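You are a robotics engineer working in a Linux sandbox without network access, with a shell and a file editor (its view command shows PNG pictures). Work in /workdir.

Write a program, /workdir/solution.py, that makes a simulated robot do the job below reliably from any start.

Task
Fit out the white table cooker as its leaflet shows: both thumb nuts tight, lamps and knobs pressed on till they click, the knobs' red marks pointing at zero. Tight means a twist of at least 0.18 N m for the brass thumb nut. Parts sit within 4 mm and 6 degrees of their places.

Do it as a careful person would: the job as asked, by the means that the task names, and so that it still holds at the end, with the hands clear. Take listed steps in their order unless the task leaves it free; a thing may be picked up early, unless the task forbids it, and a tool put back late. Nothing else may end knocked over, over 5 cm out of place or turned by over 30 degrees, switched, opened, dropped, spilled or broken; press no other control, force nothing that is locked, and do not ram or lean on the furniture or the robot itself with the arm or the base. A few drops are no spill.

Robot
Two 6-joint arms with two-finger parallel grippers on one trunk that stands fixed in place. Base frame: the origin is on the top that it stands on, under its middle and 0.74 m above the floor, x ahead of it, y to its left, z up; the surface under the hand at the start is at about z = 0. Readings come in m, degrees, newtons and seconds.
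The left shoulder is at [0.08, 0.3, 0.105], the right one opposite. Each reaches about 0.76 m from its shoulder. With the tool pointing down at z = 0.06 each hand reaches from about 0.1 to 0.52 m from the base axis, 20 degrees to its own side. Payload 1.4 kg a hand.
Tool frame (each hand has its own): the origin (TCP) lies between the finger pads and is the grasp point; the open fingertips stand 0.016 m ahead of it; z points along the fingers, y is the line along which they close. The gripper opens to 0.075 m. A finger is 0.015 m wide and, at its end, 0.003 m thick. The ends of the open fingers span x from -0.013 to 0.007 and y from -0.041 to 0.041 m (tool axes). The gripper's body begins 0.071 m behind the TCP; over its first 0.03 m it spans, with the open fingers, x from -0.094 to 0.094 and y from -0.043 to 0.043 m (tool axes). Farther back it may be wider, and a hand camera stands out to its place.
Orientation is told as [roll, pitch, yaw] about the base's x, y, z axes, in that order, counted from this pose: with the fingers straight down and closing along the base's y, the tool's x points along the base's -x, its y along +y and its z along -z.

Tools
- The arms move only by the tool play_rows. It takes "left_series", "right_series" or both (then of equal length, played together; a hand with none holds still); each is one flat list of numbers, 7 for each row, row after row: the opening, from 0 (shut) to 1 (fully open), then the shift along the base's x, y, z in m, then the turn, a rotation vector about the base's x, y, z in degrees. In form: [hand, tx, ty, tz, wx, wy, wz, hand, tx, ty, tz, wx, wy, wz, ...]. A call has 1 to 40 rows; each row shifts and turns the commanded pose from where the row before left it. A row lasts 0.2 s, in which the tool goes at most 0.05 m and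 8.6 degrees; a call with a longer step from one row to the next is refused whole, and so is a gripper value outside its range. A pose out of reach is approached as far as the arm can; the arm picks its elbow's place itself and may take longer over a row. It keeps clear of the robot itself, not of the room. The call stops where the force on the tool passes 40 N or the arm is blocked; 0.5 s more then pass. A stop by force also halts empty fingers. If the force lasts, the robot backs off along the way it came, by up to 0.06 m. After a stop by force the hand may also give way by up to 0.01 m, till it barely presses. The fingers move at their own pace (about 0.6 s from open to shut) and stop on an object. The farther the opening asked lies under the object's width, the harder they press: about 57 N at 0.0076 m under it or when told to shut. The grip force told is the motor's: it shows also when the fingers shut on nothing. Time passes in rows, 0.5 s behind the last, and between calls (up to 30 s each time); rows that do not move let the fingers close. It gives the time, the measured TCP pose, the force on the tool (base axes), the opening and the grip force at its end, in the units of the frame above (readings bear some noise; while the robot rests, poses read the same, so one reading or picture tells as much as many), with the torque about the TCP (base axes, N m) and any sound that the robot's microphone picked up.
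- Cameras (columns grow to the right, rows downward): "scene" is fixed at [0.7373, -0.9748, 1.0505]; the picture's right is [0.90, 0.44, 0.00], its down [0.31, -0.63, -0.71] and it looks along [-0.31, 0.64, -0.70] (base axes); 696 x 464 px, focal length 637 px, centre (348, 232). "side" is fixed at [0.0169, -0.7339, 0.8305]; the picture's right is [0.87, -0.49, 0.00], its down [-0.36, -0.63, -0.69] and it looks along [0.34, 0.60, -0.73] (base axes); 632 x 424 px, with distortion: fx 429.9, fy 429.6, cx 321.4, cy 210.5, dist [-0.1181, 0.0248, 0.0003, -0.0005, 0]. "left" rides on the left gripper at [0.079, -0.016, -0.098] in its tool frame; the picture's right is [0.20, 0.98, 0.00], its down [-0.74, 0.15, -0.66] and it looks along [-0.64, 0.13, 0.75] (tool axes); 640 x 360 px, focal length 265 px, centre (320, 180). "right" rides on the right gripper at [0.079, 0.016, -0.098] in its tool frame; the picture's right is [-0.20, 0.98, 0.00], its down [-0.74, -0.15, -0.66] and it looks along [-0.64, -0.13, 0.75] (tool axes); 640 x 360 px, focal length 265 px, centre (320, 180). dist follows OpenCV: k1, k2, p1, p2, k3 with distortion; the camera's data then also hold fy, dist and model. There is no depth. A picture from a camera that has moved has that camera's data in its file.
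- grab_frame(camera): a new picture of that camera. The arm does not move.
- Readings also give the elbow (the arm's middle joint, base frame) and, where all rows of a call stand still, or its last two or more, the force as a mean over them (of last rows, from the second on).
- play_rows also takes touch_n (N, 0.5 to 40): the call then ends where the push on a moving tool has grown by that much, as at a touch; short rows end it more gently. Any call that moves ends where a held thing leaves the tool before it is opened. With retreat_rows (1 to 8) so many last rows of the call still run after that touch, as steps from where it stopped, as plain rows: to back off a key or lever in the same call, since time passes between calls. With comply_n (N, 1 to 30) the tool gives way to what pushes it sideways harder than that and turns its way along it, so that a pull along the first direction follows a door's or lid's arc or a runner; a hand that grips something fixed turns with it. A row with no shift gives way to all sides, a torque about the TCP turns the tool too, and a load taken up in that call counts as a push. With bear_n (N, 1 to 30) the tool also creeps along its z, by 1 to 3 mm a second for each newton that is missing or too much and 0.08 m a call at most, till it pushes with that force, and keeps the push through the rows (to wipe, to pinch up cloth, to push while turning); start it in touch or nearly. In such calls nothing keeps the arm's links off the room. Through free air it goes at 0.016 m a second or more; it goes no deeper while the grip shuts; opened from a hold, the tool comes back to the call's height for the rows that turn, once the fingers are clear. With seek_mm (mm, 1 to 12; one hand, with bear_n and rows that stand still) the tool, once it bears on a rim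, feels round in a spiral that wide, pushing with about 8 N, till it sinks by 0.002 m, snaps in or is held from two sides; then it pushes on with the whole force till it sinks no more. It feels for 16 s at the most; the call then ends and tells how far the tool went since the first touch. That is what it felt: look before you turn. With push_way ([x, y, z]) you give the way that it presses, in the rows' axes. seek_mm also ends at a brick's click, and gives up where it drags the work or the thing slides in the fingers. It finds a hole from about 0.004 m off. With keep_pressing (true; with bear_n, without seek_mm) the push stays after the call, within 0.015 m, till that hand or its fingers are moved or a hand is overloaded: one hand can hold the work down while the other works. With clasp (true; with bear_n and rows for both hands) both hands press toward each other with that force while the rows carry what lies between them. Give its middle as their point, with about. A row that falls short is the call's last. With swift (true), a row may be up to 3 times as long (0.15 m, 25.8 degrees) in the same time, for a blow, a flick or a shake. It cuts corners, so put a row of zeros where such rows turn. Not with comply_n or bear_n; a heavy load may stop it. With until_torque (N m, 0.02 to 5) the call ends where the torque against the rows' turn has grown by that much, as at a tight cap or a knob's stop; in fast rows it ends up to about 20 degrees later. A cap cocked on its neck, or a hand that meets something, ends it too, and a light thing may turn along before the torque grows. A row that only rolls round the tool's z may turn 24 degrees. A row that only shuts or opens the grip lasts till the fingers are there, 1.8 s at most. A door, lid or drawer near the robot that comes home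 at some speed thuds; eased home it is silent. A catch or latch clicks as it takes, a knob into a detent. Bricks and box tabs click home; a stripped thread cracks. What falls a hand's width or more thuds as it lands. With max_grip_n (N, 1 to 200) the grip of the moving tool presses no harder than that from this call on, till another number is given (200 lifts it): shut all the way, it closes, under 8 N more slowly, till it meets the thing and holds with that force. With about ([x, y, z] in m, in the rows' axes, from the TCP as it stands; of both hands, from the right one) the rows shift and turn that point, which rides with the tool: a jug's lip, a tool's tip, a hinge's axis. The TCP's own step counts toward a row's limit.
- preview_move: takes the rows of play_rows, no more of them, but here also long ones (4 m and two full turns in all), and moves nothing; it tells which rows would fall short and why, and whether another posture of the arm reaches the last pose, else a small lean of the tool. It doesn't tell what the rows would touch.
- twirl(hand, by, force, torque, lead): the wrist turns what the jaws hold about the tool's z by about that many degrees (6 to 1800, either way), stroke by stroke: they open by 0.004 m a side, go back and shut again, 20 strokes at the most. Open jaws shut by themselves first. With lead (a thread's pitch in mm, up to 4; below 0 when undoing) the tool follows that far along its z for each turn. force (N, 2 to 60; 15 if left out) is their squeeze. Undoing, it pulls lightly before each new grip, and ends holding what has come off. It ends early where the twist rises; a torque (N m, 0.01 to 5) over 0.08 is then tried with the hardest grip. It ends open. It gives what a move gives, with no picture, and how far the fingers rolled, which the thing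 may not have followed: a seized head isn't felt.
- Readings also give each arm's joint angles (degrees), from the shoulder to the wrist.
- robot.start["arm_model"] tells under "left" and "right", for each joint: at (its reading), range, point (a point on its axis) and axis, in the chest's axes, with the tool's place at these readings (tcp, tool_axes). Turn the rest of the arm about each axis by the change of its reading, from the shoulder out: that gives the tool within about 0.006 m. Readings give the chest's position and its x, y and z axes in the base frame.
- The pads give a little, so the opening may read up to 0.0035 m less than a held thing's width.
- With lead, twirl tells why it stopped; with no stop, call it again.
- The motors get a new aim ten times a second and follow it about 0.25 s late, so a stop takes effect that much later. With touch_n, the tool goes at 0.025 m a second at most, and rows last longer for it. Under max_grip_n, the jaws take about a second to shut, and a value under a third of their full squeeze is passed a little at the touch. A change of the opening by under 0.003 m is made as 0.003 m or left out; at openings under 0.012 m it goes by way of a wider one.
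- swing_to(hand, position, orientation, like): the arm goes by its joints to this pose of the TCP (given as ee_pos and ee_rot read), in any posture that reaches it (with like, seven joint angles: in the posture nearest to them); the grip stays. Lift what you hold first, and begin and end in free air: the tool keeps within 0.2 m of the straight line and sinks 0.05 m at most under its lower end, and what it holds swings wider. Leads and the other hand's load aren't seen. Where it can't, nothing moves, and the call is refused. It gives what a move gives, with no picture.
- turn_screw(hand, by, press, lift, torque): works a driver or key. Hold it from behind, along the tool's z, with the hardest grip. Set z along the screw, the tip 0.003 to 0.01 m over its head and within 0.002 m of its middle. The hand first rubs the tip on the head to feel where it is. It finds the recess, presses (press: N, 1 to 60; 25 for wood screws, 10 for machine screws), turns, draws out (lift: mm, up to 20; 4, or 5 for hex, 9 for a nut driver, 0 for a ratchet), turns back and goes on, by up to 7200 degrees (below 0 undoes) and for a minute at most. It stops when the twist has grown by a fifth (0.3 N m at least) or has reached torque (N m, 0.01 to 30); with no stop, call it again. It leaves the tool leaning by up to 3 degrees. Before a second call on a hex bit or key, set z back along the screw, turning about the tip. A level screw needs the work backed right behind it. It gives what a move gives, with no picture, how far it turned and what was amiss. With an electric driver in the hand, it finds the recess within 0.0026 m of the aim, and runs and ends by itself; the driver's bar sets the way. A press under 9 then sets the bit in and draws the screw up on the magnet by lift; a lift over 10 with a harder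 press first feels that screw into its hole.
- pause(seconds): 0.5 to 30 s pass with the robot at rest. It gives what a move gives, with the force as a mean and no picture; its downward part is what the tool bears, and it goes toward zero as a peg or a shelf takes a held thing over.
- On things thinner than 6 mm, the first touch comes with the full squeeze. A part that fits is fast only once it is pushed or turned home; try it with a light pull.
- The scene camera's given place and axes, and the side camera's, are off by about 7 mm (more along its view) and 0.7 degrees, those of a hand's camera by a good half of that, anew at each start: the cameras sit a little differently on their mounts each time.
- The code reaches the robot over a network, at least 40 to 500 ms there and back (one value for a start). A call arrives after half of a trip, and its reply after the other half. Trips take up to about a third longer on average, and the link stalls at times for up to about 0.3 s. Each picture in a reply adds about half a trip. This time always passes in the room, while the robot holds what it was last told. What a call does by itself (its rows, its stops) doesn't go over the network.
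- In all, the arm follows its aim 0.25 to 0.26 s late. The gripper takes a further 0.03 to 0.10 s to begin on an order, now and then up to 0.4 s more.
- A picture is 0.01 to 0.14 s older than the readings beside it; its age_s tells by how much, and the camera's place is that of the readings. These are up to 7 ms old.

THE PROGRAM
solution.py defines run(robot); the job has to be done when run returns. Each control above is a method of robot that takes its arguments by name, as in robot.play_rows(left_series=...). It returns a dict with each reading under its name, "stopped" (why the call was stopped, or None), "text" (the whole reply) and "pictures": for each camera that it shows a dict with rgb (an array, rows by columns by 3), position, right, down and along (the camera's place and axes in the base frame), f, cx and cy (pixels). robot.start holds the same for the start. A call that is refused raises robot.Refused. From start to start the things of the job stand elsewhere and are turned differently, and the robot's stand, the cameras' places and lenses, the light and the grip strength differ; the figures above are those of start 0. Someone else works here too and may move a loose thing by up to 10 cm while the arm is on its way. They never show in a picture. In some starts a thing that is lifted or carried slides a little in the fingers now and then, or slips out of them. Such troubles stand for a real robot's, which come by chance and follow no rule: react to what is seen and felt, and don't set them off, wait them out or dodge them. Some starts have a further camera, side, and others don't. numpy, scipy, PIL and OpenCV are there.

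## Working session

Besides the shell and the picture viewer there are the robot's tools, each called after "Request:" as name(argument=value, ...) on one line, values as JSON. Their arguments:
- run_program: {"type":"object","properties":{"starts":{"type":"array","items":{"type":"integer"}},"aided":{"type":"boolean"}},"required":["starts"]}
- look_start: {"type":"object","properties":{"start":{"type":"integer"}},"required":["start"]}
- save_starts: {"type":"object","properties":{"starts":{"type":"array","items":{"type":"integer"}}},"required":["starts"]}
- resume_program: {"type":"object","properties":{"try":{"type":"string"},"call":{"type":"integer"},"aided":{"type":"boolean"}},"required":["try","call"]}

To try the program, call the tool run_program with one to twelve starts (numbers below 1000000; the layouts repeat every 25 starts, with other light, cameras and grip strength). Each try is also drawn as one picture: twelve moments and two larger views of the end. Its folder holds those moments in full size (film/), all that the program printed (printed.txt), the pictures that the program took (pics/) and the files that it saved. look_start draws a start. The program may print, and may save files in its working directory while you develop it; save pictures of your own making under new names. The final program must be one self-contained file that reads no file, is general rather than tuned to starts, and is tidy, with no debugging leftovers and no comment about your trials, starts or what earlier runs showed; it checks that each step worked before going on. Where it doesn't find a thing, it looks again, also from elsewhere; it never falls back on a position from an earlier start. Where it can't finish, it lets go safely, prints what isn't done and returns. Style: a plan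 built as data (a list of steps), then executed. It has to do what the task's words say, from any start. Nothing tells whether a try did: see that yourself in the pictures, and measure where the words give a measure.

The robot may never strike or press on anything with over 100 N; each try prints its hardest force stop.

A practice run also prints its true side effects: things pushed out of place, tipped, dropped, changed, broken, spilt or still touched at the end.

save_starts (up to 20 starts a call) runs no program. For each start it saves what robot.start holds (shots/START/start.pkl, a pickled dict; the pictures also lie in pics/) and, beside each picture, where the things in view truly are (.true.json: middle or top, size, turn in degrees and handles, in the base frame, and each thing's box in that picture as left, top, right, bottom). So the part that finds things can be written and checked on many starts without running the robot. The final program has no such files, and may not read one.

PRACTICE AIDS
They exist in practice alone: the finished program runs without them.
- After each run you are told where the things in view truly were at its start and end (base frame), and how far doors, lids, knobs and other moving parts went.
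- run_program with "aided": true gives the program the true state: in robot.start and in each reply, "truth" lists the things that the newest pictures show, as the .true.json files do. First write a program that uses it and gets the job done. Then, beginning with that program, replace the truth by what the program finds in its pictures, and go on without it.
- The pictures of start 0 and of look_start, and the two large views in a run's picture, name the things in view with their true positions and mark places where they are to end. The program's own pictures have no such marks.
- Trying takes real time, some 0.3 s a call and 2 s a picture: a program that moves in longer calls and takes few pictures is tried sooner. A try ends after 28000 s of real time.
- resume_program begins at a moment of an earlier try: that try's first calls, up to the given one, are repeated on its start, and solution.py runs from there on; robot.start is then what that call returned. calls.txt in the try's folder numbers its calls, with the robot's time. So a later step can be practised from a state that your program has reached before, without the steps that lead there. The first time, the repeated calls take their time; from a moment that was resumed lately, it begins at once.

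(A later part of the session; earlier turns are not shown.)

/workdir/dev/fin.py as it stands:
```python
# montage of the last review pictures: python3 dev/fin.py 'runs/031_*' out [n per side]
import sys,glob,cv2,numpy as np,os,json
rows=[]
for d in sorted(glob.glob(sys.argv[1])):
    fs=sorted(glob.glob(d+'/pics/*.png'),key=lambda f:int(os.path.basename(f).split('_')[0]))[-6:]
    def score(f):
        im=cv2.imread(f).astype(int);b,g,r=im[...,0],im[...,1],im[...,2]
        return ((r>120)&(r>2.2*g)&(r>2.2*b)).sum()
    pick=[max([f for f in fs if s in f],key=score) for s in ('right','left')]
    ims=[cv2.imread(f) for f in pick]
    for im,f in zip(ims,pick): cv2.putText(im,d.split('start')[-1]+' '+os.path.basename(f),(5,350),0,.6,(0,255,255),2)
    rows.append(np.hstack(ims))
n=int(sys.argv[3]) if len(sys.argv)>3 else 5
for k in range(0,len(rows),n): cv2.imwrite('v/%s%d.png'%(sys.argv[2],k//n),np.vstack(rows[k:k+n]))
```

Request:
run_program(starts=[177,178,179,180,181,182,183,184,185,186])

```text
start 177: the program ran to its end; ended at 1879 s after 889 calls; force stops 0; side effects: none; picture: runs/034_start177/film.png
truly, at the start (base frame, m): table cooker pan middle [0.326, -0.01, 0.027], turned 90.0 degrees; support spring middle [0.46, -0.434, 0.018], turned 17.0 degrees; support spring middle [0.486, -0.239, 0.01], turned 45.0 degrees; support spring middle [0.404, -0.236, 0.01], turned 44.0 degrees; cooker element middle [0.229, -0.345, 0.023], turned 180.0 degrees; energy regulator middle [0.469, 0.433, 0.032], turned -150.0 degrees; support spring middle [0.467, -0.336, 0.018], turned -89.0 degrees; support spring middle [0.348, -0.377, 0.018], turned 158.0 degrees; support spring middle [0.485, -0.392, 0.01], turned -46.0 degrees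; cooker element middle [0.229, 0.33, 0.023], turned 180.0 degrees; energy regulator middle [0.449, 0.328, 0.032], turned 90.0 degrees; porcelain terminal block middle [0.486, 0.24, 0.016], turned 166.0 degrees; suppressor capacitor middle [0.407, 0.248, 0.019], turned 90.0 degrees; control panel middle [0.131, -0.01, 0.026], turned 90.0 degrees; brass thumb nut middle [0.359, 0.244, 0.015], turned -90.0 degrees; control knob middle [0.392, 0.348, 0.017], turned 130.0 degrees
truly, at the end (base frame, m): table cooker pan middle [0.326, -0.01, 0.027], turned 90.0 degrees; cooker element middle [0.298, -0.109, 0.043], turned -179.0 degrees; energy regulator middle [0.433, 0.088, 0.032], turned 90.0 degrees; support spring middle [0.285, -0.153, 0.018], turned -61.0 degrees; cooker element middle [0.3, 0.087, 0.043], turned 178.0 degrees; energy regulator middle [0.431, -0.109, 0.032], turned 90.0 degrees; porcelain terminal block middle [0.214, -0.011, 0.018], turned 90.0 degrees; suppressor capacitor middle [0.391, -0.01, 0.019], turned -90.0 degrees; control panel middle [0.432, -0.011, 0.037], turned 90.0 degrees; brass thumb nut middle [0.432, 0.156, 0.046], turned 60.0 degrees; control knob middle [0.431, -0.109, 0.052], turned 92.0 degrees; orange pilot lamp middle [0.432, -0.039, 0.036], turned 121.0 degrees; brass thumb nut middle [0.432, -0.176, 0.046], turned -28.0 degrees; control knob middle [0.433, 0.088, 0.052], turned 91.0 degrees; red pilot lamp middle [0.432, 0.017, 0.036], turned 143.0 degrees; spring peg board middle [0.301, -0.345, 0.014], turned 90.0 degrees
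fit right regulator: the energy regulator was not where it had been
fit right thumb nut: the right arm was stopped: stopped in row 5 (right hand): the held thing left the tool; the commanded pose is now the measured one
the thumb nut has slipped out of the right hand
fit left thumb nut: the thumb nut lay otherwise than it had seemed

start 178: the program ran to its end; ended at 1938 s after 952 calls; force stops 0; side effects: none; picture: runs/034_start178/film.png
truly, at the start (base frame, m): table cooker pan middle [0.333, 0.004, 0.027], turned 90.0 degrees; support spring middle [0.311, -0.455, 0.01], turned -78.0 degrees; support spring middle [0.212, -0.455, 0.01], turned -12.0 degrees; support spring middle [0.425, -0.33, 0.018], turned -44.0 degrees; cooker element middle [0.229, -0.345, 0.023], turned 180.0 degrees; energy regulator middle [0.449, 0.402, 0.032], turned 90.0 degrees; support spring middle [0.408, -0.442, 0.018], turned -12.0 degrees; support spring middle [0.361, -0.306, 0.018], turned 96.0 degrees; support spring middle [0.353, -0.463, 0.007], turned 2.0 degrees; cooker element middle [0.229, 0.33, 0.023], turned 180.0 degrees; energy regulator middle [0.449, 0.328, 0.032], turned 90.0 degrees; porcelain terminal block middle [0.456, 0.254, 0.018], turned 90.0 degrees; suppressor capacitor middle [0.407, 0.248, 0.019], turned 90.0 degrees; control panel middle [0.134, -0.002, 0.026], turned 90.0 degrees; brass thumb nut middle [0.359, 0.244, 0.015], turned -90.0 degrees; control knob middle [0.381, 0.354, 0.017], turned 90.0 degrees
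truly, at the end (base frame, m): table cooker pan middle [0.333, 0.004, 0.027], turned 90.0 degrees; support spring middle [0.293, -0.05, 0.018], turned 6.0 degrees; support spring middle [0.294, -0.14, 0.018], turned 0.0 degrees; support spring middle [0.293, 0.056, 0.018], turned -143.0 degrees; cooker element middle [0.308, -0.096, 0.043], turned -179.0 degrees; energy regulator middle [0.439, 0.103, 0.032], turned 90.0 degrees; support spring middle [0.37, 0.102, 0.018], turned 8.0 degrees; support spring middle [0.291, 0.147, 0.018], turned -110.0 degrees; support spring middle [0.371, -0.094, 0.018], turned 152.0 degrees; cooker element middle [0.307, 0.101, 0.043], turned 178.0 degrees; energy regulator middle [0.439, -0.094, 0.032], turned 90.0 degrees; porcelain terminal block middle [0.22, 0.004, 0.018], turned -90.0 degrees; suppressor capacitor middle [0.398, 0.005, 0.019], turned -90.0 degrees; control panel middle [0.439, 0.005, 0.037], turned 90.0 degrees; brass thumb nut middle [0.438, 0.171, 0.046], turned -102.0 degrees; control knob middle [0.439, -0.094, 0.052], turned 91.0 degrees
fit right regulator: the left arm was stopped: stopped in row 1 (left hand): the held thing left the tool; the commanded pose is now the measured one
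fit right thumb nut: the right arm was stopped: stopped in row 29 (right hand): the held thing left the tool; the commanded pose is now the measured one
the thumb nut has slipped out of the right hand
fit right thumb nut: the fingers do not get down round the thumb nut
fit left thumb nut: the part does not go into its place

start 179: the program ran to its end; ended at 1935 s after 891 calls; force stops 0; side effects: none; picture: runs/034_start179/film.png
truly, at the start (base frame, m): table cooker pan middle [0.326, 0.04, 0.027], turned 90.0 degrees; support spring middle [0.43, -0.267, 0.018], turned -127.0 degrees; support spring middle [0.356, -0.257, 0.018], turned -101.0 degrees; support spring middle [0.461, -0.187, 0.01], turned 91.0 degrees; cooker element middle [0.229, -0.295, 0.023], turned 180.0 degrees; energy regulator middle [0.489, 0.493, 0.03], turned 170.0 degrees; support spring middle [0.431, -0.411, 0.007], turned -2.0 degrees; support spring middle [0.348, -0.198, 0.018], turned -171.0 degrees; support spring middle [0.43, -0.362, 0.018], turned 88.0 degrees; cooker element middle [0.231, 0.396, 0.023], turned 179.0 degrees; energy regulator middle [0.442, 0.408, 0.032], turned 84.0 degrees; porcelain terminal block middle [0.448, 0.298, 0.018], turned -124.0 degrees; suppressor capacitor middle [0.408, 0.311, 0.019], turned 89.0 degrees; control panel middle [0.128, 0.019, 0.026], turned 87.0 degrees; brass thumb nut middle [0.36, 0.308, 0.015], turned -91.0 degrees; control knob middle [0.383, 0.417, 0.017], turned 89.0 degrees
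truly, at the end (base frame, m): table cooker pan middle [0.326, 0.04, 0.027], turned 90.0 degrees; support spring middle [0.286, -0.014, 0.018], turned -66.0 degrees; support spring middle [0.363, 0.138, 0.018], turned -25.0 degrees; cooker element middle [0.3, 0.138, 0.043], turned -179.0 degrees; energy regulator middle [0.432, 0.138, 0.032], turned 88.0 degrees; support spring middle [0.365, -0.059, 0.018], turned 36.0 degrees; support spring middle [0.286, -0.104, 0.018], turned -128.0 degrees; cooker element middle [0.301, -0.058, 0.043], turned 180.0 degrees; energy regulator middle [0.433, -0.058, 0.032], turned 90.0 degrees; porcelain terminal block middle [0.214, 0.041, 0.018], turned 89.0 degrees; suppressor capacitor middle [0.392, 0.039, 0.019], turned -90.0 degrees; control panel middle [0.432, 0.041, 0.037], turned 90.0 degrees; brass thumb nut middle [0.432, -0.126, 0.046], turned 115.0 degrees; control knob middle [0.433, -0.058, 0.052], turned 89.0 degrees; orange pilot lamp middle [0.432, 0.013, 0.036], turned -85.0 degrees; brass thumb nut middle [0.432, 0.206, 0.046], turned -47.0 degrees
review the fitted parts: the support spring was not where it had been
fit right element: the fingers do not get down round the element

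start 180: the program ran to its end; ended at 1797 s after 757 calls; force stops 0; side effects: none; picture: runs/034_start180/film.png
truly, at the start (base frame, m): table cooker pan middle [0.326, -0.01, 0.027], turned 90.0 degrees; support spring middle [0.378, -0.338, 0.018], turned 31.0 degrees; support spring middle [0.369, -0.454, 0.01], turned -36.0 degrees; support spring middle [0.447, -0.323, 0.018], turned -90.0 degrees; cooker element middle [0.229, -0.345, 0.023], turned 180.0 degrees; energy regulator middle [0.483, 0.373, 0.03], turned 150.0 degrees; support spring middle [0.454, -0.455, 0.01], turned -154.0 degrees; support spring middle [0.371, -0.394, 0.018], turned 140.0 degrees; support spring middle [0.468, -0.382, 0.018], turned 40.0 degrees; cooker element middle [0.229, 0.33, 0.023], turned 180.0 degrees; energy regulator middle [0.472, 0.316, 0.032], turned -171.0 degrees; porcelain terminal block middle [0.456, 0.254, 0.018], turned 90.0 degrees; suppressor capacitor middle [0.407, 0.248, 0.019], turned 90.0 degrees; control panel middle [0.131, -0.01, 0.026], turned 90.0 degrees; brass thumb nut middle [0.359, 0.244, 0.015], turned -90.0 degrees; control knob middle [0.37, 0.348, 0.017], turned -159.0 degrees
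truly, at the end (base frame, m): table cooker pan middle [0.326, -0.01, 0.027], turned 90.0 degrees; support spring middle [0.285, -0.153, 0.018], turned 143.0 degrees; cooker element middle [0.301, -0.108, 0.043], turned 180.0 degrees; energy regulator middle [0.431, 0.088, 0.032], turned 90.0 degrees; support spring middle [0.364, -0.109, 0.018], turned -143.0 degrees; cooker element middle [0.3, 0.09, 0.043], turned -180.0 degrees; energy regulator middle [0.433, -0.109, 0.032], turned 90.0 degrees; porcelain terminal block middle [0.214, -0.009, 0.018], turned -90.0 degrees; suppressor capacitor middle [0.391, -0.009, 0.019], turned -90.0 degrees; control panel middle [0.432, -0.01, 0.037], turned 90.0 degrees; brass thumb nut middle [0.432, -0.176, 0.046], turned -103.0 degrees; control knob middle [0.433, -0.109, 0.052], turned 90.0 degrees; orange pilot lamp middle [0.432, -0.038, 0.036], turned -87.0 degrees; brass thumb nut middle [0.432, 0.156, 0.046], turned -147.0 degrees; control knob middle [0.431, 0.088, 0.052], turned 91.0 degrees; red pilot lamp middle [0.432, 0.018, 0.036], turned 53.0 degrees

start 181: the program ran to its end; ended at 2188 s after 940 calls; force stops 0; side effects: none; picture: runs/034_start181/film.png
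truly, at the start (base frame, m): table cooker pan middle [0.326, -0.007, 0.027], turned 90.0 degrees; support spring middle [0.499, -0.394, 0.007], turned 91.0 degrees; support spring middle [0.438, -0.467, 0.007], turned -172.0 degrees; support spring middle [0.356, -0.375, 0.018], turned -102.0 degrees; cooker element middle [0.229, -0.345, 0.023], turned 180.0 degrees; energy regulator middle [0.486, 0.447, 0.028], turned 66.0 degrees; support spring middle [0.471, -0.468, 0.007], turned 174.0 degrees; support spring middle [0.437, -0.382, 0.018], turned -140.0 degrees; support spring middle [0.39, -0.467, 0.007], turned -174.0 degrees; cooker element middle [0.229, 0.33, 0.023], turned 180.0 degrees; energy regulator middle [0.439, 0.358, 0.032], turned 161.0 degrees; porcelain terminal block middle [0.456, 0.254, 0.018], turned 90.0 degrees; suppressor capacitor middle [0.407, 0.248, 0.019], turned 90.0 degrees; control panel middle [0.131, -0.01, 0.026], turned 90.0 degrees; brass thumb nut middle [0.359, 0.244, 0.015], turned -90.0 degrees; control knob middle [0.381, 0.354, 0.017], turned 90.0 degrees
truly, at the end (base frame, m): table cooker pan middle [0.327, -0.007, 0.027], turned 90.0 degrees; support spring middle [0.364, 0.091, 0.018], turned 53.0 degrees; support spring middle [0.286, -0.15, 0.018], turned 174.0 degrees; support spring middle [0.285, 0.046, 0.018], turned -131.0 degrees; cooker element middle [0.299, -0.106, 0.043], turned -179.0 degrees; energy regulator middle [0.432, 0.091, 0.032], turned 88.0 degrees; support spring middle [0.365, -0.104, 0.018], turned 23.0 degrees; support spring middle [0.285, 0.135, 0.018], turned -105.0 degrees; support spring middle [0.286, -0.06, 0.018], turned -82.0 degrees; cooker element middle [0.3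, 0.09, 0.043], turned 178.0 degrees; energy regulator middle [0.434, -0.105, 0.032], turned 90.0 degrees; porcelain terminal block middle [0.214, -0.007, 0.018], turned -90.0 degrees; suppressor capacitor middle [0.392, -0.006, 0.019], turned 91.0 degrees; control panel middle [0.433, -0.006, 0.037], turned 90.0 degrees; brass thumb nut middle [0.433, -0.173, 0.046], turned -159.0 degrees; control knob middle [0.432, 0.091, 0.052], turned 92.0 degrees
fit spring 1: the support spring was not where it had been
fit spring 3: the support spring lay otherwise than it had seemed
fit right knob: the part does not go into its place

start 182: the program ran to its end; ended at 1775 s after 805 calls; force stops 0; side effects: none; picture: runs/034_start182/film.png
truly, at the start (base frame, m): table cooker pan middle [0.326, -0.01, 0.027], turned 90.0 degrees; support spring middle [0.376, -0.454, 0.01], turned -150.0 degrees; support spring middle [0.475, -0.351, 0.018], turned 81.0 degrees; support spring middle [0.424, -0.228, 0.007], turned -177.0 degrees; cooker element middle [0.229, -0.345, 0.023], turned 180.0 degrees; energy regulator middle [0.47, 0.4, 0.032], turned -78.0 degrees; support spring middle [0.467, -0.225, 0.007], turned -2.0 degrees; support spring middle [0.21, -0.467, 0.007], turned -176.0 degrees; support spring middle [0.395, -0.224, 0.007], turned 175.0 degrees; cooker element middle [0.229, 0.33, 0.023], turned 180.0 degrees; energy regulator middle [0.493, 0.318, 0.028], turned -82.0 degrees; porcelain terminal block middle [0.456, 0.254, 0.018], turned 90.0 degrees; suppressor capacitor middle [0.42, 0.345, 0.019], turned 94.0 degrees; control panel middle [0.131, -0.01, 0.026], turned 90.0 degrees; brass thumb nut middle [0.359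, 0.244, 0.015], turned -90.0 degrees; control knob middle [0.381, 0.354, 0.017], turned 90.0 degrees
truly, at the end (base frame, m): table cooker pan middle [0.326, -0.01, 0.027], turned 90.0 degrees; support spring middle [0.285, 0.043, 0.018], turned -83.0 degrees; support spring middle [0.285, 0.134, 0.018], turned -18.0 degrees; support spring middle [0.363, 0.088, 0.018], turned 128.0 degrees; cooker element middle [0.3, -0.107, 0.043], turned -180.0 degrees; energy regulator middle [0.432, -0.109, 0.032], turned 90.0 degrees; support spring middle [0.285, -0.064, 0.018], turned 68.0 degrees; support spring middle [0.364, -0.109, 0.018], turned 112.0 degrees; support spring middle [0.285, -0.153, 0.018], turned 130.0 degrees; cooker element middle [0.299, 0.088, 0.043], turned 178.0 degrees; energy regulator middle [0.431, 0.089, 0.032], turned 90.0 degrees; porcelain terminal block middle [0.213, -0.009, 0.018], turned -90.0 degrees; suppressor capacitor middle [0.392, -0.011, 0.019], turned 90.0 degrees; control panel middle [0.432, -0.011, 0.037], turned 90.0 degrees; brass thumb nut middle [0.432, -0.176, 0.046], turned -107.0 degrees; control knob middle [0.432, -0.109, 0.052], turned 91.0 degrees
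fit spring 3: the support spring lay otherwise than it had seemed

start 183: the program ran to its end; ended at 3433 s after 1351 calls; force stops 0; side effects: th pan on the floor; th spring l0 on the floor; th spring l1 on the floor; th spring l2 on the floor; th spring r0 on the floor; th spring r1 on the floor; picture: runs/034_start183/film.png
truly, at the start (base frame, m): table cooker pan middle [0.337, -0.011, 0.027], turned 90.0 degrees; support spring middle [0.413, -0.419, 0.018], turned -40.0 degrees; support spring middle [0.475, -0.371, 0.018], turned 129.0 degrees; support spring middle [0.349, -0.247, 0.018], turned 43.0 degrees; cooker element middle [0.229, -0.345, 0.023], turned 180.0 degrees; energy regulator middle [0.491, 0.432, 0.029], turned -153.0 degrees; support spring middle [0.449, -0.464, 0.007], turned -8.0 degrees; support spring middle [0.254, -0.224, 0.007], turned -178.0 degrees; support spring middle [0.336, -0.455, 0.01], turned -47.0 degrees; cooker element middle [0.229, 0.33, 0.023], turned -180.0 degrees; energy regulator middle [0.419, 0.278, 0.032], turned 43.0 degrees; porcelain terminal block middle [0.5, 0.237, 0.011], turned 82.0 degrees; suppressor capacitor middle [0.463, 0.381, 0.019], turned -17.0 degrees; control panel middle [0.133, -0.027, 0.026], turned 95.0 degrees; brass thumb nut middle [0.359, 0.244, 0.015], turned -90.0 degrees; control knob middle [0.388, 0.365, 0.017], turned 125.0 degrees
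truly, at the end (base frame, m): table cooker pan middle [0.62, 0.039, -0.702], turned -33.0 degrees; support spring middle [0.694, 0.083, -0.73], turned 179.0 degrees; support spring middle [0.806, 0.07, -0.712], turned -108.0 degrees; support spring middle [0.631, -0.051, -0.704], turned 60.0 degrees; cooker element middle [0.439, -0.112, -0.725], turned -109.0 degrees; energy regulator middle [0.76, 0.074, -0.716], turned -33.0 degrees; support spring middle [0.51, 0.063, -0.73], turned -31.0 degrees; support spring middle [0.283, -0.092, -0.733], turned -11.0 degrees; support spring middle [0.673, -0.166, -0.733], turned 119.0 degrees; cooker element middle [0.595, -0.008, -0.725], turned -87.0 degrees; energy regulator middle [0.594, 0.18, -0.716], turned -33.0 degrees; porcelain terminal block middle [9.294, -1.694, -60.745], turned -143.0 degrees; suppressor capacitor middle [0.372, -0.001, -0.732], turned -142.0 degrees; control panel middle [0.678, 0.127, -0.721], turned -33.0 degrees; brass thumb nut middle [0.816, 0.036, -0.727], turned -84.0 degrees; control knob middle [0.385, 0.366, 0.017], turned 125.0 degrees
fit right thumb nut: the left arm was stopped: stopped in row 6 (left hand): the held thing left the tool; the commanded pose is now the measured one
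the thumb nut has slipped out of the left hand
fit right thumb nut: there is no room to take the thumb nut
fit right thumb nut: the thumb nut lay otherwise than it had seemed
fit left thumb nut: the thumb nut lay otherwise than it had seemed
fit left thumb nut: the thumb nut lay otherwise than it had seemed
fit left thumb nut: the thumb nut lay otherwise than it had seemed
fit left thumb nut: the thumb nut lay otherwise than it had seemed
fit left thumb nut: the thumb nut lay otherwise than it had seemed
run down left thumb nut: the thumb nut was not where it had been
fit left thumb nut: no thumb nut is to be found
fit left thumb nut: no thumb nut is to be found
fit left thumb nut: no thumb nut is to be found
fit left thumb nut: no thumb nut is to be found
fit left thumb nut: no thumb nut is to be found
fit left thumb nut: no thumb nut is to be found
not done: fit left thumb nut
not done: run down left thumb nut
not done: tighten left thumb nut
not done: fit orange lamp
not done: press orange lamp
not done: fit red lamp
not done: press red lamp
not done: fit right knob
not done: press right knob
not done: point right knob
not done: fit left knob
not done: press left knob
not done: point left knob
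not done: review the fitted parts

start 184: the program ran to its end; ended at 2089 s after 1060 calls; force stops 0; side effects: none; picture: runs/034_start184/film.png
truly, at the start (base frame, m): table cooker pan middle [0.326, -0.01, 0.027], turned 90.0 degrees; support spring middle [0.356, -0.272, 0.018], turned -25.0 degrees; support spring middle [0.463, -0.427, 0.018], turned -46.0 degrees; support spring middle [0.355, -0.432, 0.018], turned 138.0 degrees; cooker element middle [0.229, -0.345, 0.023], turned 180.0 degrees; energy regulator middle [0.449, 0.402, 0.032], turned 90.0 degrees; support spring middle [0.413, -0.434, 0.018], turned -128.0 degrees; support spring middle [0.36, -0.365, 0.018], turned 137.0 degrees; support spring middle [0.246, -0.225, 0.007], turned 0.0 degrees; cooker element middle [0.239, 0.41, 0.023], turned 83.0 degrees; energy regulator middle [0.491, 0.318, 0.029], turned -41.0 degrees; porcelain terminal block middle [0.456, 0.237, 0.018], turned -148.0 degrees; suppressor capacitor middle [0.407, 0.248, 0.019], turned 90.0 degrees; control panel middle [0.131, -0.01, 0.026], turned 90.0 degrees; brass thumb nut middle [0.284, 0.248, 0.015], turned -147.0 degrees; control knob middle [0.381, 0.354, 0.017], turned 90.0 degrees
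truly, at the end (base frame, m): table cooker pan middle [0.326, -0.01, 0.027], turned 90.0 degrees; support spring middle [0.285, 0.134, 0.018], turned 7.0 degrees; support spring middle [0.285, -0.154, 0.018], turned -161.0 degrees; support spring middle [0.364, 0.087, 0.018], turned -102.0 degrees; cooker element middle [0.3, -0.109, 0.043], turned -180.0 degrees; energy regulator middle [0.433, -0.107, 0.032], turned 90.0 degrees; support spring middle [0.286, -0.063, 0.018], turned -108.0 degrees; support spring middle [0.285, 0.042, 0.018], turned -124.0 degrees; support spring middle [0.363, -0.108, 0.018], turned -63.0 degrees; cooker element middle [0.299, 0.089, 0.043], turned 180.0 degrees; energy regulator middle [0.432, 0.087, 0.032], turned 90.0 degrees; porcelain terminal block middle [0.214, -0.01, 0.018], turned 90.0 degrees; suppressor capacitor middle [0.392, -0.01, 0.019], turned -89.0 degrees; control panel middle [0.433, -0.01, 0.037], turned 90.0 degrees; brass thumb nut middle [0.432, -0.176, 0.046], turned -166.0 degrees; control knob middle [0.433, -0.107, 0.052], turned 90.0 degrees
fit left regulator: the fingers do not get down round the energy regulator
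fit left regulator: the fingers do not get down round the energy regulator
fit left regulator: the fingers do not get down round the energy regulator
fit left thumb nut: the thumb nut was not where it had been
fit red lamp: the fingers do not get down round the red lamp

start 185: the program ran to its end; ended at 1725 s after 799 calls; force stops 0; side effects: none; picture: runs/034_start185/film.png
truly, at the start (base frame, m): table cooker pan middle [0.326, -0.01, 0.027], turned 90.0 degrees; support spring middle [0.45, -0.31, 0.018], turned 156.0 degrees; support spring middle [0.354, -0.312, 0.018], turned -29.0 degrees; support spring middle [0.486, -0.399, 0.01], turned 177.0 degrees; cooker element middle [0.229, -0.345, 0.023], turned 180.0 degrees; energy regulator middle [0.488, 0.425, 0.029], turned -8.0 degrees; support spring middle [0.357, -0.358, 0.018], turned 113.0 degrees; support spring middle [0.361, -0.391, 0.018], turned 102.0 degrees; support spring middle [0.381, -0.443, 0.018], turned -55.0 degrees; cooker element middle [0.229, 0.33, 0.023], turned 180.0 degrees; energy regulator middle [0.487, 0.355, 0.029], turned -108.0 degrees; porcelain terminal block middle [0.463, 0.232, 0.018], turned 28.0 degrees; suppressor capacitor middle [0.407, 0.248, 0.019], turned 90.0 degrees; control panel middle [0.131, -0.01, 0.026], turned 90.0 degrees; brass thumb nut middle [0.359, 0.244, 0.015], turned -90.0 degrees; control knob middle [0.381, 0.354, 0.017], turned 90.0 degrees
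truly, at the end (base frame, m): table cooker pan middle [0.326, -0.01, 0.027], turned 90.0 degrees; support spring middle [0.286, 0.042, 0.018], turned -96.0 degrees; support spring middle [0.286, 0.133, 0.018], turned 56.0 degrees; support spring middle [0.363, -0.108, 0.018], turned -127.0 degrees; cooker element middle [0.299, -0.109, 0.043], turned 178.0 degrees; support spring middle [0.364, 0.088, 0.018], turned 154.0 degrees; support spring middle [0.286, -0.062, 0.018], turned -142.0 degrees; support spring middle [0.285, -0.153, 0.018], turned -5.0 degrees; cooker element middle [0.298, 0.088, 0.043], turned 179.0 degrees; porcelain terminal block middle [0.214, -0.009, 0.018], turned -90.0 degrees; suppressor capacitor middle [0.392, -0.009, 0.019], turned 90.0 degrees; control panel middle [0.433, -0.01, 0.037], turned 90.0 degrees; brass thumb nut middle [0.432, -0.176, 0.046], turned -2.0 degrees; control knob middle [0.432, -0.109, 0.052], turned 92.0 degrees; orange pilot lamp middle [0.433, -0.038, 0.036], turned -92.0 degrees; brass thumb nut middle [0.432, 0.156, 0.046], turned 139.0 degrees
fit right element: the right arm was stopped: stopped in row 6 (right hand): the held thing left the tool; the commanded pose is now the measured one
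the element has slipped out of the right hand
fit right element: the right element does not sit in its place

start 186: the program ran to its end; ended at 1710 s after 781 calls; force stops 0; side effects: none; picture: runs/034_start186/film.png
truly, at the start (base frame, m): table cooker pan middle [0.34, -0.013, 0.027], turned 91.0 degrees; support spring middle [0.393, -0.334, 0.018], turned 59.0 degrees; support spring middle [0.376, -0.444, 0.018], turned 90.0 degrees; support spring middle [0.444, -0.228, 0.007], turned -1.0 degrees; cooker element middle [0.229, -0.345, 0.023], turned 180.0 degrees; energy regulator middle [0.449, 0.402, 0.032], turned 90.0 degrees; support spring middle [0.471, -0.355, 0.018], turned -148.0 degrees; support spring middle [0.392, -0.248, 0.018], turned -13.0 degrees; support spring middle [0.355, -0.39, 0.018], turned 165.0 degrees; cooker element middle [0.229, 0.33, 0.023], turned 180.0 degrees; energy regulator middle [0.449, 0.328, 0.032], turned 90.0 degrees; porcelain terminal block middle [0.484, 0.235, 0.016], turned -136.0 degrees; suppressor capacitor middle [0.407, 0.248, 0.019], turned 90.0 degrees; control panel middle [0.14, 0.014, 0.026], turned 91.0 degrees; brass thumb nut middle [0.352, 0.212, 0.012], turned -7.0 degrees; control knob middle [0.381, 0.354, 0.017], turned 90.0 degrees
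truly, at the end (base frame, m): table cooker pan middle [0.34, -0.013, 0.027], turned 91.0 degrees; support spring middle [0.299, 0.039, 0.018], turned -122.0 degrees; support spring middle [0.301, -0.157, 0.018], turned -77.0 degrees; support spring middle [0.379, -0.11, 0.018], turned -141.0 degrees; cooker element middle [0.314, -0.11, 0.043], turned -179.0 degrees; energy regulator middle [0.444, 0.087, 0.032], turned 91.0 degrees; support spring middle [0.376, 0.086, 0.018], turned 125.0 degrees; support spring middle [0.299, 0.129, 0.018], turned -32.0 degrees; support spring middle [0.3, -0.066, 0.018], turned 39.0 degrees; cooker element middle [0.314, 0.085, 0.043], turned 179.0 degrees; energy regulator middle [0.448, -0.11, 0.032], turned 91.0 degrees; porcelain terminal block middle [0.228, -0.014, 0.018], turned 90.0 degrees; suppressor capacitor middle [0.405, -0.011, 0.019], turned -89.0 degrees; control panel middle [0.446, -0.012, 0.037], turned 91.0 degrees; brass thumb nut middle [0.444, 0.155, 0.046], turned -140.0 degrees; control knob middle [0.448, -0.11, 0.052], turned 92.0 degrees
```

```bash
cd /workdir; export OMP_NUM_THREADS=1; ls runs/034_start183 runs/034_start183/film; cat runs/034_start183/printed.txt | head -20; wc -l runs/034_start183/calls.txt; head -5 runs/034_start183/calls.txt | cut -c1-300; ls runs/034_start183/pics | wc -l; python3 dev/fin.py 'runs/034_*' fin 5
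```

```text
runs/034_start183:
calls.txt
film
film.png
pics
printed.txt
solution.py

runs/034_start183/film:
00_0s.png
01_62s.png
02_118s.png
03_319s.png
04_515s.png
05_807s.png
06_1119s.png
07_1394s.png
08_1727s.png
09_2373s.png
10_2927s.png
11_3433s.png
fit right thumb nut: the left arm was stopped: stopped in row 6 (left hand): the held thing left the tool; the commanded pose is now the measured one
the thumb nut has slipped out of the left hand
fit right thumb nut: there is no room to take the thumb nut
fit right thumb nut: the thumb nut lay otherwise than it had seemed
fit left thumb nut: the thumb nut lay otherwise than it had seemed
fit left thumb nut: the thumb nut lay otherwise than it had seemed
fit left thumb nut: the thumb nut lay otherwise than it had seemed
fit left thumb nut: the thumb nut lay otherwise than it had seemed
fit left thumb nut: the thumb nut lay otherwise than it had seemed
run down left thumb nut: the thumb nut was not where it had been
fit left thumb nut: no thumb nut is to be found
fit left thumb nut: no thumb nut is to be found
fit left thumb nut: no thumb nut is to be found
fit left thumb nut: no thumb nut is to be found
fit left thumb nut: no thumb nut is to be found
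fit left thumb nut: no thumb nut is to be found
not done: fit left thumb nut
not done: run down left thumb nut
not done: tighten left thumb nut
not done: fit orange lamp
1351 runs/034_start183/calls.txt
1 0.9 s swing_to
2 2.9 s play_rows
3 3.9 s swing_to
4 5.9 s play_rows
5 9.7 s play_rows
1008Traceback (most recent call last):
  File "/workdir/dev/fin.py", line 9, in <module>
    pick=[max([f for f in fs if s in f],key=score) for s in ('right','left')]
          ~~~^^^^^^^^^^^^^^^^^^^^^^^^^^^^^^^^^^^^^
ValueError: max() iterable argument is empty
```

View /workdir/runs/034_start183/film.png

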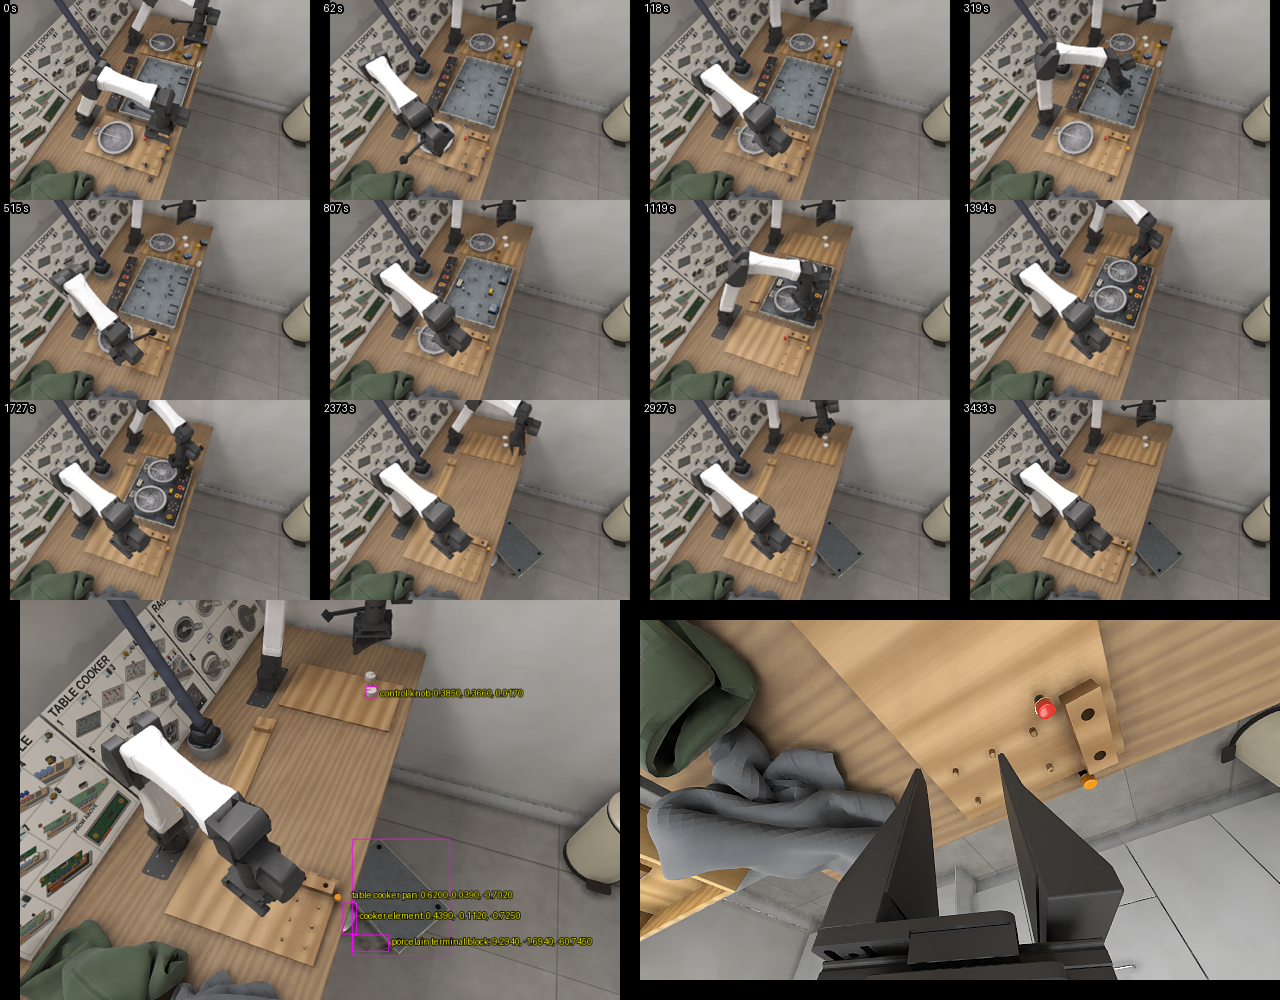

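```bash
cd /workdir; awk '$2>1330 && $2<2200' runs/034_start183/calls.txt | awk '{printf "%s:%s:%s  ", $1,$2,substr($4,1,5)} END{print ""}' | fold -w 4000 | head -5; ls runs/034_start183/pics | tail -330 | grep png | tr '\n' ' ' | cut -c1-2500; cat dev/fin.py
```

```text
571:1330.2:play_  572:1331.2:play_  573:1332.4:play_  574:1333.8:play_  575:1336.2:play_  576:1336.5:grab_  577:1338.6:play_  578:1338.9:grab_  579:1343.2:play_  580:1343.5:grab_  581:1347.8:play_  582:1350.8:play_  583:1351.1:grab_  584:1355.9:play_  585:1356.2:grab_  586:1357.3:play_  587:1357.6:grab_  588:1362.3:play_  589:1362.6:grab_  590:1372.6:play_  591:1372.9:grab_  592:1377.7:play_  593:1378.0:grab_  594:1379.1:play_  595:1379.4:grab_  596:1384.1:play_  597:1384.4:grab_  598:1394.2:play_  599:1394.4:grab_  600:1399.3:play_  601:1399.5:grab_  602:1400.7:play_  603:1400.9:grab_  604:1405.7:play_  605:1406.0:grab_  606:1415.8:play_  607:1416.0:grab_  608:1421.1:play_  609:1421.3:grab_  610:1422.5:play_  611:1422.7:grab_  612:1427.5:play_  613:1427.7:grab_  614:1437.5:play_  615:1437.8:grab_  616:1442.8:play_  617:1443.0:grab_  618:1444.2:play_  619:1444.4:grab_  620:1449.2:play_  621:1449.4:grab_  622:1459.6:play_  623:1459.9:grab_  624:1461.6:play_  625:1463.0:play_  626:1464.4:play_  627:1464.6:grab_  628:1472.2:play_  629:1473.8:play_  630:1475.3:play_  631:1476.7:play_  632:1477.0:grab_  633:1487.7:play_  634:1488.0:grab_  635:1489.7:play_  636:1491.2:play_  637:1492.6:play_  638:1492.9:grab_  639:1503.0:play_  640:1504.5:play_  641:1505.7:play_  642:1507.1:play_  643:1507.3:grab_  644:1510.9:play_  645:1511.2:grab_  646:1512.8:play_  647:1514.4:play_  648:1515.8:play_  649:1516.0:grab_  650:1518.7:play_  651:1519.0:grab_  652:1520.7:play_  653:1521.9:play_  654:1523.1:play_  655:1525.7:play_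  656:1526.8:play_  657:1527.1:grab_  658:1528.6:play_  659:1530.0:play_  660:1530.2:grab_  661:1533.5:play_  662:1533.7:grab_  663:1535.3:play_  664:1537.2:play_  665:1544.8:play_  666:1546.0:play_  667:1553.8:play_  668:1555.8:play_  669:1567.4:play_  670:1568.6:play_  671:1575.9:play_  672:1578.0:play_  673:1586.2:play_  674:1587.4:play_  675:1595.2:play_  676:1597.2:play_  677:1606.9:play_  678:1608.0:play_  679:1615.6:play_  680:1617.6:play_  681:1626.8:play_  682:1628.0:play_  683:1634.6:play_  684:1636.5:play_  685:1645.1:play_  686:1646.1:play_  687:1653.9:play_  688:1655.9:play_  689:1666.7:play_  690:1667.8:play_  691:1675.6:play_  692:1677.6:play_  693:1688.0:play_  694:1689.2:play_  695:1697.0:play_  696:1699.1:play_  697:1708.8:play_  698:1710.0:play_  699:1717.0:play_  700:1719.0:play_  701:1727.5:play_  702:1728.7:play_  703:1736.4:play_  704:1739.4:play_  705:1740.6:play_  706:1742.0:play_  707:1743.0:swing  708:1745.2:play_  709:1745.5:grab_  710:1746.6:play_  711:1746.8:grab_  712:1754.0:play_  713:1754.2:grab_  714:1758.5:play_  715:1758.7:grab_  716:1761.2:play_  717:1761.5:grab_  718:1766.4:play_  719:1766.7:grab_  720:1768.8:play_  721:1769.1:grab_  722:1771.6:play_  723:1771.9:grab_  724:1774.6:play_  725:1774.9:grab_  726:1788.6:play_  727:1793.2:play_  728:1793.5:grab_  729:1797.2:play_  730:1797.5:grab_  731:1799.8:play_  732:1800.0:grab_  733:1802.6:play_  734:1802.8:grab_  735:1806.0:play_  736:1806.2:grab_  737:1809.0:play_  738:1809.2:grab_  739:1819.0:play_  740:1822.8:play_  741:1823.1:grab_  742:1826.0:play_  743:1826.3:grab_  744:1829.0:play_  745:1829.3:grab_  746:1831.0:play_  747:1831.3:grab_  748:1835.2:play_  749:1835.5:grab_  750:1837.8:play_  751:1838.1:grab_  752:1849.9:play_  753:1856.0:play_  754:1856.2:grab_  755:1859.0:play_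  756:1859.2:grab_  757:1862.8:play_  758:1863.0:grab_  759:1865.3:play_  760:1865.6:grab_  761:1868.9:play_  762:1869.2:grab_  763:1871.9:play_  764:1872.2:grab_  765:1884.5:play_  766:1888.0:play_  767:1888.3:grab_  768:1891.8:play_  769:1892.1:grab_  770:1894.4:play_  771:1894.7:grab_  772:1897.2:play_  773:1897.5:grab_  774:1901.8:play_  775:1902.1:grab_  776:1904.4:play_  777:1904.6:grab_  778:1918.3:play_  779:1923.3:play_  780:1923.6:grab_  781:1926.3:play_  782:1926.6:grab_  783:1930.9:play_  784:1931.2:grab_  785:1933.7:play_  786:1934.0:grab_  787:1937.9:play_  788:1938.2:grab_  789:1943.5:play_  790:1943.8:grab_  791:1956.5:play_  792:1960.3:play_  793:
1960.6:grab_  794:1965.9:play_  795:1966.2:grab_  796:1968.9:play_  797:1969.2:grab_  798:1971.7:play_  799:1972.0:grab_  800:1976.1:play_  801:1976.3:grab_  802:1978.7:play_  803:1978.9:grab_  804:1987.9:play_  805:1995.2:play_  806:1995.4:grab_  807:1997.9:play_  808:1998.2:grab_  809:2001.9:play_  810:2002.2:grab_  811:2007.2:play_  812:2007.4:grab_  813:2011.0:play_  814:2011.2:grab_  815:2014.0:play_  816:2014.2:grab_  817:2025.6:play_  818:2029.2:play_  819:2029.5:grab_  820:2033.0:play_  821:2033.3:grab_  822:2035.8:play_  823:2036.1:grab_  824:2040.4:play_  825:2040.7:grab_  826:2044.0:play_  827:2044.3:grab_  828:2046.6:play_  829:2046.9:grab_  830:2063.0:play_  831:2067.7:play_  832:2067.9:grab_  833:2071.7:play_  834:2071.9:grab_  835:2074.2:play_  836:2074.5:grab_  837:2077.0:play_  838:2077.3:grab_  839:2080.4:play_  840:2080.6:grab_  841:2083.5:play_  842:2083.7:grab_  843:2091.9:play_  844:2095.8:play_  845:2096.1:grab_  846:2099.0:play_  847:2099.2:grab_  848:2102.0:play_  849:2102.2:grab_  850:2103.9:play_  851:2104.2:grab_  852:2108.1:play_  853:2108.4:grab_  854:2110.7:play_  855:2111.0:grab_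  856:2122.6:play_  857:2128.8:play_  858:2129.1:grab_  859:2131.8:play_  860:2132.1:grab_  861:2135.6:play_  862:2135.9:grab_  863:2138.2:play_  864:2138.5:grab_  865:2141.8:play_  866:2142.1:grab_  867:2144.8:play_  868:2145.0:grab_  869:2157.2:play_  870:2160.7:play_  871:2161.0:grab_  872:2164.7:play_  873:2165.0:grab_  874:2167.3:play_  875:2167.6:grab_  876:2170.1:play_  877:2170.4:grab_  878:2174.7:play_  879:2175.0:grab_  880:2177.5:play_  881:2177.8:grab_  882:2191.8:play_  883:2196.8:play_  884:2197.1:grab_  885:2199.8:play_  
509_left.png 511_left.png 513_left.png 515_left.png 517_left.png 520_left.png 522_left.png 524_left.png 531_left.png 533_left.png 535_left.png 537_left.png 541_left.png 547_left.png 550_right.png 552_right.png 554_right.png 556_right.png 560_right.png 562_right.png 566_right.png 569_right.png 572_right.png 616_right.png 629_right.png 631_right.png 633_right.png 636_left.png 638_left.png 640_left.png 642_left.png 644_left.png 646_left.png 648_left.png 650_left.png 653_left.png 655_left.png 657_left.png 659_left.png 661_left.png 663_left.png 665_left.png 667_left.png 669_left.png 671_left.png 673_left.png 675_left.png 677_left.png 681_left.png 687_left.png 689_left.png 693_left.png 698_left.png 700_left.png 704_left.png 706_left.png 712_left.png 715_left.png 717_left.png 767_left.png 769_left.png 771_left.png 773_left.png 775_left.png 777_left.png 779_left.png 781_left.png 783_left.png 786_right.png 788_right.png 790_right.png 792_right.png 794_right.png 796_right.png 800_left.png 802_left.png 804_left.png 806_left.png 808_left.png 810_left.png 813_right.png 815_right.png 817_right.png 819_right.png 821_right.png 823_right.png 826_left.png 828_left.png 830_left.png 832_left.png 834_left.png 836_left.png 840_right.png 842_right.png 844_right.png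 846_right.png 848_right.png 850_right.png 853_left.png 855_left.png 857_left.png 859_left.png 861_left.png 863_left.png 866_right.png 868_right.png 870_right.png 872_right.png 874_right.png 876_right.png 880_left.png 882_left.png 884_left.png 886_left.png 888_left.png 890_left.png 893_right.png 895_right.png 897_right.png 899_right.png 901_right.png 903_right.png 906_left.png 908_left.png 910_left.png 912_left.png 914_left.png 916_left.png 919_right.png 921_right.png 924_right.png 926_right.png 928_right.png 930_right.png 933_left.png 935_left.png 937_left.png 939_left.png 941_left.png 943_left.png 946_right.png 948_right.png 950_right.png 952_right.png 954_right.png 956_right.png 959_left.png 961_left.png 963_left.png 965_left.png 967_left.png 970_left.png 973_right.png 975_right.png 977_right.png 979_right.png 981_right.png 983_right.png 986_left.png 988_left.png 990_left.png 992_left.png 994_left.png 996_left.png 999_right.png 
# montage of the last review pictures: python3 dev/fin.py 'runs/031_*' out [n per side]
import sys,glob,cv2,numpy as np,os,json
rows=[]
for d in sorted(glob.glob(sys.argv[1])):
    fs=sorted(glob.glob(d+'/pics/*.png'),key=lambda f:int(os.path.basename(f).split('_')[0]))[-6:]
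    def score(f):
        im=cv2.imread(f).astype(int);b,g,r=im[...,0],im[...,1],im[...,2]
        return ((r>120)&(r>2.2*g)&(r>2.2*b)).sum()
    pick=[max([f for f in fs if s in f],key=score) for s in ('right','left')]
    ims=[cv2.imread(f) for f in pick]
    for im,f in zip(ims,pick): cv2.putText(im,d.split('start')[-1]+' '+os.path.basename(f),(5,350),0,.6,(0,255,255),2)
    rows.append(np.hstack(ims))
n=int(sys.argv[3]) if len(sys.argv)>3 else 5
for k in range(0,len(rows),n): cv2.imwrite('v/%s%d.png'%(sys.argv[2],k//n),np.vstack(rows[k:k+n]))
```

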